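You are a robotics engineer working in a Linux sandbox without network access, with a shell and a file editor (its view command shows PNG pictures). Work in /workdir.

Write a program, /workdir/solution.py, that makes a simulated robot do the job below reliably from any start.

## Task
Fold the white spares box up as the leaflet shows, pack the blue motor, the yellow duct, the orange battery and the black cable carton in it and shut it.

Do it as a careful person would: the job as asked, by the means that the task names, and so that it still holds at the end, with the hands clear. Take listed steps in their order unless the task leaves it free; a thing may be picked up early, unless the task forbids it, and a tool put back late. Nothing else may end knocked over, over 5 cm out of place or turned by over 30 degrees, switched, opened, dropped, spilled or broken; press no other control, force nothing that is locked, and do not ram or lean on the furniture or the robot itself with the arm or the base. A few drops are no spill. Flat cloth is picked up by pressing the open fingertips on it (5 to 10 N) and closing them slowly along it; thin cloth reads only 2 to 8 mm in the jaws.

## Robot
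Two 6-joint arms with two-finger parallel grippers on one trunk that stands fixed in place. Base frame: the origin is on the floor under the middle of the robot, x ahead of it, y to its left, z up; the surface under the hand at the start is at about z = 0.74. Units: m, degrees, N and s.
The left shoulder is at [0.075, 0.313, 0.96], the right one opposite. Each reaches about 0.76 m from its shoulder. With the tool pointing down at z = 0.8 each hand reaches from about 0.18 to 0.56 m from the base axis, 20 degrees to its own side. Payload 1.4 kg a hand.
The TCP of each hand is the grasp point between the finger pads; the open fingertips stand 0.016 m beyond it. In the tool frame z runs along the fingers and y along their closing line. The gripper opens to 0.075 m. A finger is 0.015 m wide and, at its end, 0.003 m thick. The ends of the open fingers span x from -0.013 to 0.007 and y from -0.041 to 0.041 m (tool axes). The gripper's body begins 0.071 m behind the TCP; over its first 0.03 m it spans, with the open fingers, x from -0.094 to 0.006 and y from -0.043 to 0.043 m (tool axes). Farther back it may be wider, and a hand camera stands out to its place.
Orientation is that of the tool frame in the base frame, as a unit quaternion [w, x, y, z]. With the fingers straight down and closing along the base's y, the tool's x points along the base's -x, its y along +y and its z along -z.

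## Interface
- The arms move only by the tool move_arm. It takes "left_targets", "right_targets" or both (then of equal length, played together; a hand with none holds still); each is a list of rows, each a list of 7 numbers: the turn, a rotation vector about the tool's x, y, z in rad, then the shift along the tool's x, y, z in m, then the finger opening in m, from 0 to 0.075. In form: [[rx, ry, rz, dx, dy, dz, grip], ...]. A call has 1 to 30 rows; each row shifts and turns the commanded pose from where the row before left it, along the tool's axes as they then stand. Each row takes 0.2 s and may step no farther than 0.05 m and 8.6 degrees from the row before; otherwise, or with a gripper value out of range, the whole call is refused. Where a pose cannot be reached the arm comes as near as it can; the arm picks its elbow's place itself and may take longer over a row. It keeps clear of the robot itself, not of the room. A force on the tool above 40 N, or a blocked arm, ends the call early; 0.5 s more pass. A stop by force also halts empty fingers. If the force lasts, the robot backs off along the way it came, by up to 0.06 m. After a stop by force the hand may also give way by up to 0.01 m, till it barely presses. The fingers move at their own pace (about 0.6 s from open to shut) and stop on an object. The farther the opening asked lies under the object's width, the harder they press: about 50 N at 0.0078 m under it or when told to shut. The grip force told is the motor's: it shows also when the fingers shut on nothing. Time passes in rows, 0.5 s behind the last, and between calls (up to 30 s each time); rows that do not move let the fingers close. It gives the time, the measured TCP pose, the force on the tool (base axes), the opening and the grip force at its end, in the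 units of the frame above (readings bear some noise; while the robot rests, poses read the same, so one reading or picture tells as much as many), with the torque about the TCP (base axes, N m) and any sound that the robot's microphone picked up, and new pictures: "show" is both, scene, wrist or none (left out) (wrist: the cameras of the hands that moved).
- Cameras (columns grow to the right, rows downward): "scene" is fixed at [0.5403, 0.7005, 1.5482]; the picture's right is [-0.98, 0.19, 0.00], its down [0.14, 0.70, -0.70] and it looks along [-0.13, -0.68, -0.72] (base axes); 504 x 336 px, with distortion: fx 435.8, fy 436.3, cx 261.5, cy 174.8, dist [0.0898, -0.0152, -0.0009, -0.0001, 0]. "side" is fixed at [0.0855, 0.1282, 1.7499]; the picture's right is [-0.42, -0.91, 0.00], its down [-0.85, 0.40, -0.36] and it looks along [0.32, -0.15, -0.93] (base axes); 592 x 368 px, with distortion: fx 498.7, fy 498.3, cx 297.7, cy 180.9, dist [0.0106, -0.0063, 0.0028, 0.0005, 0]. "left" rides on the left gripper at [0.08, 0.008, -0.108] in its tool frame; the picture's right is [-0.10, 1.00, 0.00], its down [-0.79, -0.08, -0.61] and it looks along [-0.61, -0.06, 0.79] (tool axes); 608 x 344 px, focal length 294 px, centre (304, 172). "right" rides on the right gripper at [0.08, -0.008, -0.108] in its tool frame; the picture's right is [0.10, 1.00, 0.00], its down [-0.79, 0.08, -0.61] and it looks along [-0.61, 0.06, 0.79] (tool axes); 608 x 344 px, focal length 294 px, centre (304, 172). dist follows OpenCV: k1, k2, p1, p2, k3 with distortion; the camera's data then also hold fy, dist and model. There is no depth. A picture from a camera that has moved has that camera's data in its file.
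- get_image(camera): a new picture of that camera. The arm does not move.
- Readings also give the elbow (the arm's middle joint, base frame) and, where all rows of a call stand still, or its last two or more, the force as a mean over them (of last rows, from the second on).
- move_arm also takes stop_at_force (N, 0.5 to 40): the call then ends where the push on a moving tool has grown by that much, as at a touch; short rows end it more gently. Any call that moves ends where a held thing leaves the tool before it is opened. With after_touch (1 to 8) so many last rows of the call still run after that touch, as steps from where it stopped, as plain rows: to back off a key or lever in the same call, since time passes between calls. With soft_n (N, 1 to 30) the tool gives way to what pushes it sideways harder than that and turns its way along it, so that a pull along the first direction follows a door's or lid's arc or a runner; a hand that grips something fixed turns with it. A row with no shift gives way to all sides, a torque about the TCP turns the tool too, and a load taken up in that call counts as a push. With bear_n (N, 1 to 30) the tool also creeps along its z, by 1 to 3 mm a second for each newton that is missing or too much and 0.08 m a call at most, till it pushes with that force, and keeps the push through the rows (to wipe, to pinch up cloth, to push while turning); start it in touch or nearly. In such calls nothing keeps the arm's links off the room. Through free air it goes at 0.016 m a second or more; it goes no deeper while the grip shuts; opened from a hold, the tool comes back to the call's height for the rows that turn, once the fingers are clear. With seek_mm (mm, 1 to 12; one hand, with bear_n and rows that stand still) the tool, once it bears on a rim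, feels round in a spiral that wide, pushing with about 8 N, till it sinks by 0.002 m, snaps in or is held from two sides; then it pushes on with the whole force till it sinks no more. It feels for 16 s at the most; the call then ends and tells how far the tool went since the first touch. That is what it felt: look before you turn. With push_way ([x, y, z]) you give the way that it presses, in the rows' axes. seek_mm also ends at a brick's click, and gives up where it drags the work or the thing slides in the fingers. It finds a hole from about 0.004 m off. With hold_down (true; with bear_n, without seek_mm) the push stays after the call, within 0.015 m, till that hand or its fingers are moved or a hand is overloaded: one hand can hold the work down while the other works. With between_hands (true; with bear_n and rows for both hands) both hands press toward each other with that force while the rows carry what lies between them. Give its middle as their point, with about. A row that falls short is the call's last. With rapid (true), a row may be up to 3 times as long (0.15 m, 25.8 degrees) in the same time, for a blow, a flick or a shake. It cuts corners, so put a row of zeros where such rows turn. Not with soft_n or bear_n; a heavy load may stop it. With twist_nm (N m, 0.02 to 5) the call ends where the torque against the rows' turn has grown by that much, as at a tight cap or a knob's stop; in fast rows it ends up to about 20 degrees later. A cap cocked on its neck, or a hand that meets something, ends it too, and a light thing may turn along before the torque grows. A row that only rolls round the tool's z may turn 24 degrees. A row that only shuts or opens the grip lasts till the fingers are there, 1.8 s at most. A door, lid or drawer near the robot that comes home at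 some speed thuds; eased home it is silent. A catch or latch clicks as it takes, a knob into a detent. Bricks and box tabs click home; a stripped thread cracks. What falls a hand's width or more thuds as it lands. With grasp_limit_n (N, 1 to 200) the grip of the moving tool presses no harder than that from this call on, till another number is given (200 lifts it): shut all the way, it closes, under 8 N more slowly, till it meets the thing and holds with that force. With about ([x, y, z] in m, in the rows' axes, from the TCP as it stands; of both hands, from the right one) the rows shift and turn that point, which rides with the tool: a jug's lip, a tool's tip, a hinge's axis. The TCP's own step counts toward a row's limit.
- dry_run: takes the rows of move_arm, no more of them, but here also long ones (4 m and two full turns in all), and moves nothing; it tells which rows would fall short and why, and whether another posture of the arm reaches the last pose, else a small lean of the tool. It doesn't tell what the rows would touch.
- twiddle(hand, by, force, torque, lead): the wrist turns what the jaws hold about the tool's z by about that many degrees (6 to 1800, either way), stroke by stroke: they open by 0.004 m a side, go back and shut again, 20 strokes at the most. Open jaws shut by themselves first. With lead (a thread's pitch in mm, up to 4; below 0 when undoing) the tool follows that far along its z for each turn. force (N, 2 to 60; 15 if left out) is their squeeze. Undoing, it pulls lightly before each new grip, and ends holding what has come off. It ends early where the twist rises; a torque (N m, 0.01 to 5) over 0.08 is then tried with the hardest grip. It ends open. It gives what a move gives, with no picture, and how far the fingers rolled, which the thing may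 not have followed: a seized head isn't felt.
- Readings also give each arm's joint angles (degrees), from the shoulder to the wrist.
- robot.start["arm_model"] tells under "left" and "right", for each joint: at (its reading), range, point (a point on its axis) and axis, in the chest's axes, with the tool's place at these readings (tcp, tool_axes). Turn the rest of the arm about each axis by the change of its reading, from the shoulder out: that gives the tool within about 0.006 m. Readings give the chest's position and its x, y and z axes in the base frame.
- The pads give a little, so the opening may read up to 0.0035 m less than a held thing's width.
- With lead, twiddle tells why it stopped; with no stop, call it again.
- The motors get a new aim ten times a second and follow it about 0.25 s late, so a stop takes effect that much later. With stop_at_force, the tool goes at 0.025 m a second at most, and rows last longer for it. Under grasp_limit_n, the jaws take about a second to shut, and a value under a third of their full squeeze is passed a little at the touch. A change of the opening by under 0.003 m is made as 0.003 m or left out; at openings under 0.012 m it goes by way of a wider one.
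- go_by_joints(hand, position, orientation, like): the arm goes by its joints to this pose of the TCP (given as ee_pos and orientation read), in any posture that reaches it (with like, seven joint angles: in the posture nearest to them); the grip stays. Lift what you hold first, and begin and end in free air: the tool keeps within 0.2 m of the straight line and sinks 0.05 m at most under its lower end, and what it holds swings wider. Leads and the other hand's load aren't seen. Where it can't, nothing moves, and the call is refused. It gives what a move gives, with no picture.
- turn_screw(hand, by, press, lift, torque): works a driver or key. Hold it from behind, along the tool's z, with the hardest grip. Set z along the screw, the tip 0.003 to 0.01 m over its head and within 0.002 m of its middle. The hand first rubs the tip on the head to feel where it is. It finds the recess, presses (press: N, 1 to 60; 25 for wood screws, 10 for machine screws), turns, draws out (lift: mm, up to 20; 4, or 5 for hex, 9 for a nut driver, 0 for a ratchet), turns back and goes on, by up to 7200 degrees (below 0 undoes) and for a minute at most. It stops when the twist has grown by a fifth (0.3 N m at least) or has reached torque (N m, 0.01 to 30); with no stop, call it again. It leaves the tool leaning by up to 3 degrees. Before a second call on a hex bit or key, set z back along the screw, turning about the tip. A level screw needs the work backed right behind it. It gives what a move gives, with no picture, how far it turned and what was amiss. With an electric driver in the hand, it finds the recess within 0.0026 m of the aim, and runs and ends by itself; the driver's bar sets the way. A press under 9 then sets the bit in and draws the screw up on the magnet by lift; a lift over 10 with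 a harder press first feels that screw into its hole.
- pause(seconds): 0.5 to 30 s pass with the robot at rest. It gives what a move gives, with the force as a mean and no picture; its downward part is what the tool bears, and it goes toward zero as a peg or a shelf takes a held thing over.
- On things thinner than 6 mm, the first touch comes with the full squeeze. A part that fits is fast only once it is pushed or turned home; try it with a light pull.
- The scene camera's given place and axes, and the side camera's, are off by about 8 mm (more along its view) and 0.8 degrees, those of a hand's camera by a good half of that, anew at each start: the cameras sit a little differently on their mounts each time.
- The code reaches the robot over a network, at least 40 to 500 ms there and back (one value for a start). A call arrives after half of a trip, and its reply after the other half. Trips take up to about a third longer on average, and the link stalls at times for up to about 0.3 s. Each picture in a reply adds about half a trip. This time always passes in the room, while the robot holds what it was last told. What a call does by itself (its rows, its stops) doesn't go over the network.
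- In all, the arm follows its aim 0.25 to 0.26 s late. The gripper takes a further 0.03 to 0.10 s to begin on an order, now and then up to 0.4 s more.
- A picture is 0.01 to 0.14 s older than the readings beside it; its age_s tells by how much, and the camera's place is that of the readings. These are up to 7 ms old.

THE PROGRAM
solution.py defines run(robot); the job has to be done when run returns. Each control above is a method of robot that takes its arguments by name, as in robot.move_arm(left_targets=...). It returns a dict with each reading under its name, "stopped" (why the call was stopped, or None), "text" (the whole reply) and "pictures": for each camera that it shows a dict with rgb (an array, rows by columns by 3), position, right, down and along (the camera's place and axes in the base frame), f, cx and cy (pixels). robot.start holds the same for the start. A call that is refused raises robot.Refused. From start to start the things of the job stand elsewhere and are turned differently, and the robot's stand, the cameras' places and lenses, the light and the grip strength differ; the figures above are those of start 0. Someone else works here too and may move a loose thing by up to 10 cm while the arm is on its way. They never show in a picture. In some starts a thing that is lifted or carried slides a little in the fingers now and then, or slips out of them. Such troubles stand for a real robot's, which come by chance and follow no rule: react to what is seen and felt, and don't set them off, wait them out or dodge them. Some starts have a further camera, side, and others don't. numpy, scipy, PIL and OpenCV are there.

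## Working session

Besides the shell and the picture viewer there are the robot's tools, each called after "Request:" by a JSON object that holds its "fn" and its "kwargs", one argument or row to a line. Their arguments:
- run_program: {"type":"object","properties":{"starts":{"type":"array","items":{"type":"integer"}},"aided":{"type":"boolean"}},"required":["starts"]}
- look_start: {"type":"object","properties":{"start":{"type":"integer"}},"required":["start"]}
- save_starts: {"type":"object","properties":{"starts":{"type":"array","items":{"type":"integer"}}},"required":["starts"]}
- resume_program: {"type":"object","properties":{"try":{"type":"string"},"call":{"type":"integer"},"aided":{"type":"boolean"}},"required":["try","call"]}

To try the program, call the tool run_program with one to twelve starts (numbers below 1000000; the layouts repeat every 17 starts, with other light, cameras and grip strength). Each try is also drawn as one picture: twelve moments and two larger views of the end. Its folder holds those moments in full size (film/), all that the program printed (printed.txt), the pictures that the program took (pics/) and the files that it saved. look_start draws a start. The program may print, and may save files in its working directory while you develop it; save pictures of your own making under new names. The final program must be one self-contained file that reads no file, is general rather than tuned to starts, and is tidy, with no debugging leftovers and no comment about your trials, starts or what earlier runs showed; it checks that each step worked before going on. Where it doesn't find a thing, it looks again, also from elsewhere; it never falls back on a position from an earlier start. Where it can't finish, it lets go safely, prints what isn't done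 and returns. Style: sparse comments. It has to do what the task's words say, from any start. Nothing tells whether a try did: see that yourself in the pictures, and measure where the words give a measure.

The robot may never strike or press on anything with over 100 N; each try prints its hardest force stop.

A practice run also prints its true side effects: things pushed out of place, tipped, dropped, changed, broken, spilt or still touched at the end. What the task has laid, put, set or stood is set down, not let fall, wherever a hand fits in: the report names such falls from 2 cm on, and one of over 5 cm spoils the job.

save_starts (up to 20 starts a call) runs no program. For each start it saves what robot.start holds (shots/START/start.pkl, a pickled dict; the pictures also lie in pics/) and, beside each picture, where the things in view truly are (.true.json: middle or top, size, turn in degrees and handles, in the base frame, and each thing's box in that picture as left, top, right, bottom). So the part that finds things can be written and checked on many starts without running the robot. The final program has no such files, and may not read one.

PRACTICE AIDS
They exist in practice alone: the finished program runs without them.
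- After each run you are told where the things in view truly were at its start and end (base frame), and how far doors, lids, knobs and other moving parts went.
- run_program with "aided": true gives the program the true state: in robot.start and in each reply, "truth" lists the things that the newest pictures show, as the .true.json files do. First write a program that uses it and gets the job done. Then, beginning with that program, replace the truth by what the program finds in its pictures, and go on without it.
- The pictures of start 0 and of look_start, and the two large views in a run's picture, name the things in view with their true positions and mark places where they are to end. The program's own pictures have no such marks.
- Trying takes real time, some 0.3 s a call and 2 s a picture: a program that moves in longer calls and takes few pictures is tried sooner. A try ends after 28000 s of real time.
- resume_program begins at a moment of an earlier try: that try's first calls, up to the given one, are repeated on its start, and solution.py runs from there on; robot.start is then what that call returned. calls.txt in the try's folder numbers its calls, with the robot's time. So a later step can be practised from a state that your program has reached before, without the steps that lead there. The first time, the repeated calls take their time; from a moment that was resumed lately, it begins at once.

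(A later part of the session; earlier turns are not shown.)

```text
truly, parts that move: white spares box right front ear turns from 90 (shut) to 0 (open) degrees: -0 at the start, -73.8 to 166.1 on the way, 89.5 at the end; white spares box right side turns from 90 (shut) to 0 (open) degrees: 0 at the start, -0.1 to 159.3 on the way, 91.7 at the end; white spares box front wall turns from 90 (shut) to 0 (open) degrees: -0 at the start, -0.1 to 90.8 on the way, 89.3 at the end; white spares box wall top turns from 90 (shut) to 0 (open) degrees: -0 at the start, -0 to 98.2 on the way, 81.9 at the end; white spares box inner wall turns from 90 (shut) to 0 (open) degrees: 0 at the start, 0 to 110.6 on the way, 97 at the end; white spares box right back ear turns from 90 (shut) to 0 (open) degrees: 0 at the start, -73.8 to 158.2 on the way, 89.4 at the end; white spares box back wall turns from 90 (shut) to 0 (open) degrees: -0 at the start, -0.8 to 90.7 on the way, 87.1 at the end; white spares box right lid wing turns from 90 (shut) to 0 (open) degrees: 0 at the start, 0 to 157.4 on the way, 89.5 at the end
Trying to make room: the blue motor has moved.
The box is folded, packed and shut.

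start 42: the program ran to its end; ended at 1100 s after 773 calls; force stops 0; side effects: none; picture: runs/075_start42/film.png
truly, at the start (base frame, m): white spares box middle [0.296, 0.027, 0.741], turned -80.0 degrees; blue motor middle [0.314, 0.23, 0.754], turned 98.0 degrees; white spares box inside top [0.298, 0.027, 0.743], turned -80.0 degrees; yellow duct middle [0.318, 0.329, 0.753], turned 74.0 degrees; orange battery middle [0.524, -0.238, 0.75], turned 112.0 degrees; black cable carton middle [0.323, -0.209, 0.749], turned 122.0 degrees; white spares box left side middle [0.275, 0.147, 0.741], turned to 0.0 degrees (shut 90.0, open 0.0); white spares box left back ear middle [0.353, 0.16, 0.741], turned to 0.0 degrees (shut 90.0, open 0.0); white spares box right front ear middle [0.238, -0.108, 0.741], turned to 0.0 degrees (shut 90.0, open 0.0); white spares box right side middle [0.318, -0.094, 0.741], turned to 0.0 degrees (shut 90.0, open 0.0); white spares box left front ear middle [0.195, 0.132, 0.741], turned to -0.0 degrees (shut 90.0, open 0.0); white spares box left lid wing middle [0.431, 0.164, 0.741], turned to 0.0 degrees (shut 90.0, open 0.0); white spares box back wall middle [0.375, 0.041, 0.741], turned to -0.0 degrees (shut 90.0, open 0.0); white spares box front wall middle [0.218, 0.013, 0.741], turned to -0.0 degrees (shut 90.0, open 0.0); white spares box wall top middle [0.194, 0.008, 0.741], turned to -0.0 degrees (shut 90.0, open 0.0); white spares box inner wall middle [0.171, 0.004, 0.741], turned to -0.0 degrees (shut 90.0, open 0.0)
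truly, at the end (base frame, m): white spares box inside top [0.377, -0.025, 0.743], turned 15.0 degrees; spinner nut middle [0.315, 0.455, 0.749], turned -90.0 degrees; guard ring nut middle [0.31, 0.535, 0.746], turned -90.0 degrees; desk fan motor middle [0.31, 0.62, 0.778], turned -90.0 degrees; front guard middle [0.465, 0.495, 0.767], turned -90.0 degrees; propeller middle [0.477, 0.665, 0.752], turned -75.0 degrees; desk fan base middle [0.395, 0.835, 0.769], turned -90.0 degrees
truly, parts that move: white spares box left side turns from 90 (shut) to 0 (open) degrees: 0 at the start, -0.1 to 160.2 on the way, 91.8 at the end; white spares box left back ear turns from 90 (shut) to 0 (open) degrees: 0 at the start, -77.3 to 168.5 on the way, 90 at the end; white spares box right front ear turns from 90 (shut) to 0 (open) degrees: 0 at the start, -76.7 to 158.5 on the way, 89.5 at the end; white spares box right side turns from 90 (shut) to 0 (open) degrees: 0 at the start, -0.1 to 160 on the way, 91.8 at the end; white spares box left front ear turns from 90 (shut) to 0 (open) degrees: -0 at the start, -77.3 to 158.3 on the way, 89.5 at the end; white spares box left lid wing turns from 90 (shut) to 0 (open) degrees: 0 at the start, 0 to 156.7 on the way, 90 at the end; white spares box back wall turns from 90 (shut) to 0 (open) degrees: -0 at the start, -0.2 to 90.8 on the way, 86.9 at the end; white spares box front wall turns from 90 (shut) to 0 (open) degrees: -0 at the start, -0.1 to 90.8 on the way, 89.3 at the end
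Trying to pack the orange battery: stopped in row 8 (right hand): the held thing left the tool; the commanded pose is now the measured one.
Trying to pack the orange battery: the fingers missed the orange battery.
The box is folded, packed and shut.

start 43: the program ran to its end; ended at 1588 s after 1012 calls; force stops 2, the hardest at 40 N; side effects: none; picture: runs/075_start43/film.png
truly, at the start (base frame, m): white spares box middle [0.372, -0.009, 0.741], turned -178.0 degrees; blue motor middle [0.363, 0.293, 0.754], turned 112.0 degrees; white spares box inside top [0.372, -0.011, 0.743], turned -178.0 degrees; yellow duct middle [0.234, 0.279, 0.753], turned -159.0 degrees; orange battery middle [0.263, -0.267, 0.75], turned -101.0 degrees; black cable carton middle [0.477, -0.306, 0.749], turned -77.0 degrees; white spares box lid middle [0.377, -0.163, 0.741], turned to -0.0 degrees (shut 90.0, open 0.0); white spares box lid flap middle [0.38, -0.233, 0.741], turned to 0.0 degrees (shut 90.0, open 0.0); white spares box right lid wing middle [0.266, -0.169, 0.741], turned to 0.0 degrees (shut 90.0, open 0.0); white spares box back wall middle [0.375, -0.089, 0.741], turned to -0.0 degrees (shut 90.0, open 0.0); white spares box right front ear middle [0.248, 0.068, 0.741], turned to -0.0 degrees (shut 90.0, open 0.0); white spares box right back ear middle [0.253, -0.092, 0.741], turned to 0.0 degrees (shut 90.0, open 0.0); white spares box left lid wing middle [0.489, -0.162, 0.741], turned to 0.0 degrees (shut 90.0, open 0.0); white spares box right side middle [0.25, -0.013, 0.741], turned to 0.0 degrees (shut 90.0, open 0.0); white spares box front wall middle [0.37, 0.071, 0.741], turned to -0.0 degrees (shut 90.0, open 0.0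); white spares box wall top middle [0.369, 0.095, 0.741], turned to -0.0 degrees (shut 90.0, open 0.0)
truly, at the end (base frame, m): white spares box middle [0.377, -0.032, 0.741], turned 15.0 degrees; white spares box inside top [0.377, -0.031, 0.743], turned 15.0 degrees; guard ring nut middle [0.31, 0.485, 0.746], turned -90.0 degrees; desk fan motor middle [0.31, 0.57, 0.778], turned -90.0 degrees; spinner nut middle [0.315, 0.405, 0.749], turned -90.0 degrees; front guard middle [0.465, 0.445, 0.767], turned -90.0 degrees; propeller middle [0.477, 0.615, 0.752], turned -75.0 degrees
truly, parts that move: white spares box lid turns from 90 (shut) to 0 (open) degrees: -0 at the start, -0.2 to 96.3 on the way, 94.9 at the end; white spares box lid flap turns from 90 (shut) to 0 (open) degrees: 0 at the start, -10.4 to 136.7 on the way, 84.6 at the end; white spares box right lid wing turns from 90 (shut) to 0 (open) degrees: 0 at the start, 0 to 157.4 on the way, 89.2 at the end; white spares box back wall turns from 90 (shut) to 0 (open) degrees: -0 at the start, -1.1 to 90.7 on the way, 87 at the end; white spares box right front ear turns from 90 (shut) to 0 (open) degrees: -0 at the start, -75.1 to 164.7 on the way, 89.5 at the end; white spares box right back ear turns from 90 (shut) to 0 (open) degrees: 0 at the start, -75.1 to 157 on the way, 89.3 at the end; white spares box left lid wing turns from 90 (shut) to 0 (open) degrees: 0 at the start, 0 to 157 on the way, 89.9 at the end; white spares box right side turns from 90 (shut) to 0 (open) degrees: 0 at the start, -0.1 to 159.7 on the way, 90.6 at the end
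Trying to fold the left wing: the arm fell short.
Trying to shut the lid: there is no room to shut the lid.
Trying to shut the lid: there is no room to shut the lid.
Trying to shut the lid: there is no room to shut the lid.
Trying to shut the lid: there is no room to shut the lid.
Trying to shut the lid: there is no room to shut the lid.
Trying to shut the lid: there is no room to shut the lid.
Trying to shut the lid: there is no room to shut the lid.
Trying to shut the lid: there is no room to shut the lid.
Trying to shut the lid: there is no room to shut the lid.
Trying to shut the lid: there is no room to shut the lid.
Trying to shut the lid: there is no room to shut the lid.
Trying to shut the lid: there is no room to shut the lid.
Trying to shut the lid: there is no room to shut the lid.
Trying to shut the lid: there is no room to shut the lid.
Trying to shut the lid: there is no room to shut the lid.
Trying to shut the lid: there is no room to shut the lid.
Trying to shut the lid: there is no room to shut the lid.
Trying to shut the lid: there is no room to shut the lid.
Trying to shut the lid: there is no room to shut the lid.
Trying to shut the lid: there is no room to shut the lid.
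Trying to shut the lid: there is no room to shut the lid.
Trying to shut the lid: there is no room to shut the lid.
Not done: shut the lid.

start 44: the program ran to its end; ended at 1630 s after 943 calls; force stops 2, the hardest at 40 N; side effects: none; picture: runs/075_start44/film.png
truly, at the start (base frame, m): white spares box middle [0.258, -0.127, 0.741], turned -90.0 degrees; blue motor middle [0.496, 0.023, 0.754], turned -42.0 degrees; white spares box inside top [0.259, -0.127, 0.743], turned -90.0 degrees; yellow duct middle [0.46, 0.225, 0.753], turned 76.0 degrees; orange battery middle [0.43, -0.344, 0.75], turned -67.0 degrees; black cable carton middle [0.338, -0.334, 0.749], turned 120.0 degrees; spinner nut middle [0.265, 0.355, 0.749], turned -90.0 degrees; front guard middle [0.415, 0.395, 0.767], turned -90.0 degrees; guard ring nut middle [0.26, 0.435, 0.746], turned -90.0 degrees; desk fan motor middle [0.26, 0.52, 0.778], turned -90.0 degrees; white spares box right side middle [0.257, -0.249, 0.741], turned to 0.0 degrees (shut 90.0, open 0.0); white spares box right back ear middle [0.336, -0.249, 0.741], turned to 0.0 degrees (shut 90.0, open 0.0); white spares box right front ear middle [0.175, -0.248, 0.741], turned to 0.0 degrees (shut 90.0, open 0.0); white spares box right lid wing middle [0.413, -0.24, 0.741], turned to 0.0 degrees (shut 90.0, open 0.0); propeller middle [0.427, 0.565, 0.752], turned -75.0 degrees; white spares box back wall middle [0.337, -0.127, 0.741], turned to -0.0 degrees (shut 90.0, open 0.0)
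truly, at the end (base frame, m): white spares box inside top [0.362, -0.031, 0.743], turned 5.0 degrees; guard ring nut middle [0.26, 0.435, 0.746], turned -90.0 degrees; spinner nut middle [0.265, 0.355, 0.749], turned -90.0 degrees; front guard middle [0.415, 0.395, 0.767], turned -90.0 degrees; propeller middle [0.427, 0.565, 0.752], turned -75.0 degrees; desk fan base middle [0.345, 0.735, 0.769], turned -90.0 degrees; white spares box wall top middle [0.367, -0.089, 0.783], turned to 82.5 degrees (shut 90.0, open 0.0)
truly, parts that move: white spares box right side turns from 90 (shut) to 0 (open) degrees: 0 at the start, -0.1 to 159.2 on the way, 90.3 at the end; white spares box right back ear turns from 90 (shut) to 0 (open) degrees: 0 at the start, -73.4 to 164.8 on the way, 89.3 at the end; white spares box right front ear turns from 90 (shut) to 0 (open) degrees: 0 at the start, -73.5 to 157.3 on the way, 89.5 at the end; white spares box right lid wing turns from 90 (shut) to 0 (open) degrees: 0 at the start, -0.2 to 157.6 on the way, 91.2 at the end; white spares box back wall turns from 90 (shut) to 0 (open) degrees: -0 at the start, -0.5 to 90.8 on the way, 87 at the end; white spares box left side turns from 90 (shut) to 0 (open) degrees: 0 at the start, -0.1 to 160.5 on the way, 91.7 at the end; white spares box left back ear turns from 90 (shut) to 0 (open) degrees: 0 at the start, -78.1 to 164.4 on the way, 89.4 at the end; white spares box left front ear turns from 90 (shut) to 0 (open) degrees: 0 at the start, -78.2 to 157.2 on the way, 89.5 at the end
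Trying to make room: the blue motor has moved.
Trying to fold in the ears of the left side: the arm fell short.
Trying to fold in the ears of the left side: the fingers missed the left front ear.
Trying to fold in the ears of the right side: the fingers missed the right front ear.
Trying to pack the orange battery: something is under the orange battery.
The box is folded, packed and shut.

start 49: the program ran to its end; ended at 1003 s after 827 calls; force stops 1, the hardest at 40 N; side effects: none; picture: runs/075_start49/film.png
truly, at the start (base frame, m): white spares box middle [0.467, -0.028, 0.741], turned -1.0 degrees; blue motor middle [0.296, 0.02, 0.754], turned -57.0 degrees; white spares box inside top [0.467, -0.026, 0.743], turned -1.0 degrees; yellow duct middle [0.303, 0.237, 0.753], turned -42.0 degrees; orange battery middle [0.42, -0.284, 0.75], turned 102.0 degrees; black cable carton middle [0.599, -0.272, 0.749], turned 42.0 degrees; white spares box left lid wing middle [0.358, 0.131, 0.741], turned to 0.0 degrees (shut 90.0, open 0.0); white spares box left back ear middle [0.346, 0.054, 0.741], turned to 0.0 degrees (shut 90.0, open 0.0); white spares box left front ear middle [0.343, -0.107, 0.741], turned to -0.0 degrees (shut 90.0, open 0.0); white spares box inner wall middle [0.464, -0.155, 0.741], turned to 0.0 degrees (shut 90.0, open 0.0); white spares box wall top middle [0.464, -0.131, 0.741], turned to -0.0 degrees (shut 90.0, open 0.0); white spares box front wall middle [0.465, -0.107, 0.741], turned to -0.0 degrees (shut 90.0, open 0.0); white spares box left side middle [0.344, -0.025, 0.741], turned to 0.0 degrees (shut 90.0, open 0.0); white spares box lid middle [0.47, 0.127, 0.741], turned to -0.0 degrees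 (shut 90.0, open 0.0); white spares box back wall middle [0.468, 0.052, 0.741], turned to -0.0 degrees (shut 90.0, open 0.0); white spares box lid flap middle [0.471, 0.197, 0.741], turned to 0.0 degrees (shut 90.0, open 0.0)
truly, at the end (base frame, m): white spares box inside top [0.365, -0.02, 0.743], turned 15.0 degrees; spinner nut middle [0.365, 0.455, 0.749], turned -90.0 degrees; guard ring nut middle [0.36, 0.535, 0.746], turned -90.0 degrees; desk fan motor middle [0.36, 0.62, 0.778], turned -90.0 degrees; front guard middle [0.515, 0.495, 0.767], turned -90.0 degrees; propeller middle [0.527, 0.665, 0.752], turned -75.0 degrees
truly, parts that move: white spares box left lid wing turns from 90 (shut) to 0 (open) degrees: 0 at the start, 0 to 157.8 on the way, 89.9 at the end; white spares box left back ear turns from 90 (shut) to 0 (open) degrees: 0 at the start, -76.9 to 158.7 on the way, 89.4 at the end; white spares box left front ear turns from 90 (shut) to 0 (open) degrees: -0 at the start, -77 to 167.2 on the way, 89.5 at the end; white spares box inner wall turns from 90 (shut) to 0 (open) degrees: 0 at the start, 0 to 109.8 on the way, 96.9 at the end; white spares box wall top turns from 90 (shut) to 0 (open) degrees: -0 at the start, -0 to 98.3 on the way, 82 at the end; white spares box front wall turns from 90 (shut) to 0 (open) degrees: -0 at the start, -0.1 to 90.8 on the way, 89.3 at the end; white spares box left side turns from 90 (shut) to 0 (open) degrees: 0 at the start, -0.1 to 160.1 on the way, 91.8 at the end; white spares box lid turns from 90 (shut) to 0 (open) degrees: -0 at the start, -0.2 to 96.2 on the way, 94.6 at the end
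The box is folded, packed and shut.

start 50: the program ran to its end; ended at 2246 s after 999 calls; force stops 0; side effects: none; picture: runs/075_start50/film.png
truly, at the start (base frame, m): white spares box middle [0.336, 0.039, 0.741], turned -4.0 degrees; blue motor middle [0.304, 0.344, 0.754], turned 138.0 degrees; white spares box inside top [0.337, 0.04, 0.743], turned -4.0 degrees; yellow duct middle [0.62, 0.385, 0.753], turned -30.0 degrees; orange battery middle [0.288, -0.182, 0.75], turned 2.0 degrees; black cable carton middle [0.415, -0.197, 0.749], turned 71.0 degrees; white spares box inner wall middle [0.327, -0.088, 0.741], turned to 0.0 degrees (shut 90.0, open 0.0); white spares box wall top middle [0.329, -0.065, 0.741], turned to -0.0 degrees (shut 90.0, open 0.0); white spares box front wall middle [0.33, -0.041, 0.741], turned to -0.0 degrees (shut 90.0, open 0.0); white spares box lid flap middle [0.354, 0.262, 0.741], turned to 0.0 degrees (shut 90.0, open 0.0); white spares box lid middle [0.348, 0.192, 0.741], turned to -0.0 degrees (shut 90.0, open 0.0); white spares box left lid wing middle [0.237, 0.203, 0.741], turned to 0.0 degrees (shut 90.0, open 0.0); white spares box right front ear middle [0.452, -0.052, 0.741], turned to -0.0 degrees (shut 90.0, open 0.0); white spares box left front ear middle [0.209, -0.033, 0.741], turned to -0.0 degrees (shut 90.0, open 0.0); white spares box back wall middle [0.343, 0.118, 0.741], turned to -0.0 degrees (shut 90.0, open 0.0); white spares box left back ear middle [0.221, 0.127, 0.741], turned to 0.0 degrees (shut 90.0, open 0.0)
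truly, at the end (base frame, m): white spares box middle [0.383, 0.028, 0.741], turned -75.0 degrees; blue motor middle [0.304, 0.344, 0.754], turned 138.0 degrees; white spares box inside top [0.385, 0.029, 0.743], turned -75.0 degrees; yellow duct middle [0.62, 0.385, 0.753], turned -30.0 degrees; orange battery middle [0.383, 0.05, 0.753], turned -165.0 degrees; black cable carton middle [0.393, 0.013, 0.752], turned 15.0 degrees; spinner nut middle [0.315, 0.505, 0.749], turned -90.0 degrees; guard ring nut middle [0.31, 0.585, 0.746], turned -90.0 degrees; desk fan motor middle [0.31, 0.67, 0.778], turned -90.0 degrees; front guard middle [0.465, 0.545, 0.767], turned -90.0 degrees; propeller middle [0.477, 0.715, 0.752], turned -75.0 degrees; white spares box left side middle [0.357, 0.127, 0.762], turned to 89.0 degrees (shut 90.0, open 0.0); white spares box left lid wing middle [0.48, 0.154, 0.813], turned to 90.0 degrees (shut 90.0, open 0.0); white spares box left front ear middle [0.31, 0.087, 0.762], turned to 89.5 degrees (shut 90.0, open 0.0)
truly, parts that move: white spares box inner wall turns from 90 (shut) to 0 (open) degrees: 0 at the start, -0.7 to 109.5 on the way, 98.9 at the end; white spares box wall top turns from 90 (shut) to 0 (open) degrees: -0 at the start, -1.1 to 98.1 on the way, 79.9 at the end; white spares box front wall turns from 90 (shut) to 0 (open) degrees: -0 at the start, -0.1 to 91.1 on the way, 89.4 at the end; white spares box lid flap turns from 90 (shut) to 0 (open) degrees: 0 at the start, -11.3 to 109.1 on the way, 55.3 at the end; white spares box lid turns from 90 (shut) to 0 (open) degrees: -0 at the start, -0.3 to 21.9 on the way, 6.4 at the end; white spares box left lid wing turns from 90 (shut) to 0 (open) degrees: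 0 at the start, 0 to 157.4 on the way, 90 at the end; white spares box right front ear turns from 90 (shut) to 0 (open) degrees: -0 at the start, -74.3 to 165.2 on the way, 89.5 at the end; white spares box left front ear turns from 90 (shut) to 0 (open) degrees: -0 at the start, -70.1 to 166.3 on the way, 89.5 at the end
Trying to pack the yellow duct: there is no room to pack the yellow duct.
Trying to pack the yellow duct: there is no room to pack the yellow duct.
Trying to pack the yellow duct: there is no room to pack the yellow duct.
Trying to pack the yellow duct: there is no room to pack the yellow duct.
Trying to pack the yellow duct: there is no room to pack the yellow duct.
Trying to pack the yellow duct: there is no room to pack the yellow duct.
Trying to pack the yellow duct: there is no room to pack the yellow duct.
Trying to pack the yellow duct: there is no room to pack the yellow duct.
Trying to pack the yellow duct: there is no room to pack the yellow duct.
Trying to pack the yellow duct: there is no room to pack the yellow duct.
Trying to pack the yellow duct: there is no room to pack the yellow duct.
Trying to pack the yellow duct: there is no room to pack the yellow duct.
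Trying to pack the yellow duct: there is no room to pack the yellow duct.
Trying to pack the yellow duct: there is no room to pack the yellow duct.
Trying to pack the yellow duct: there is no room to pack the yellow duct.
Trying to pack the yellow duct: there is no room to pack the yellow duct.
Trying to pack the yellow duct: there is no room to pack the yellow duct.
Trying to pack the yellow duct: there is no room to pack the yellow duct.
Trying to pack the yellow duct: there is no room to pack the yellow duct.
Trying to pack the yellow duct: there is no room to pack the yellow duct.
Trying to pack the yellow duct: there is no room to pack the yellow duct.
Trying to pack the yellow duct: there is no room to pack the yellow duct.
Trying to pack the yellow duct: there is no room to pack the yellow duct.
Trying to pack the yellow duct: there is no room to pack the yellow duct.
Not done: pack the yellow duct, pack the blue motor, shut the lid.
```

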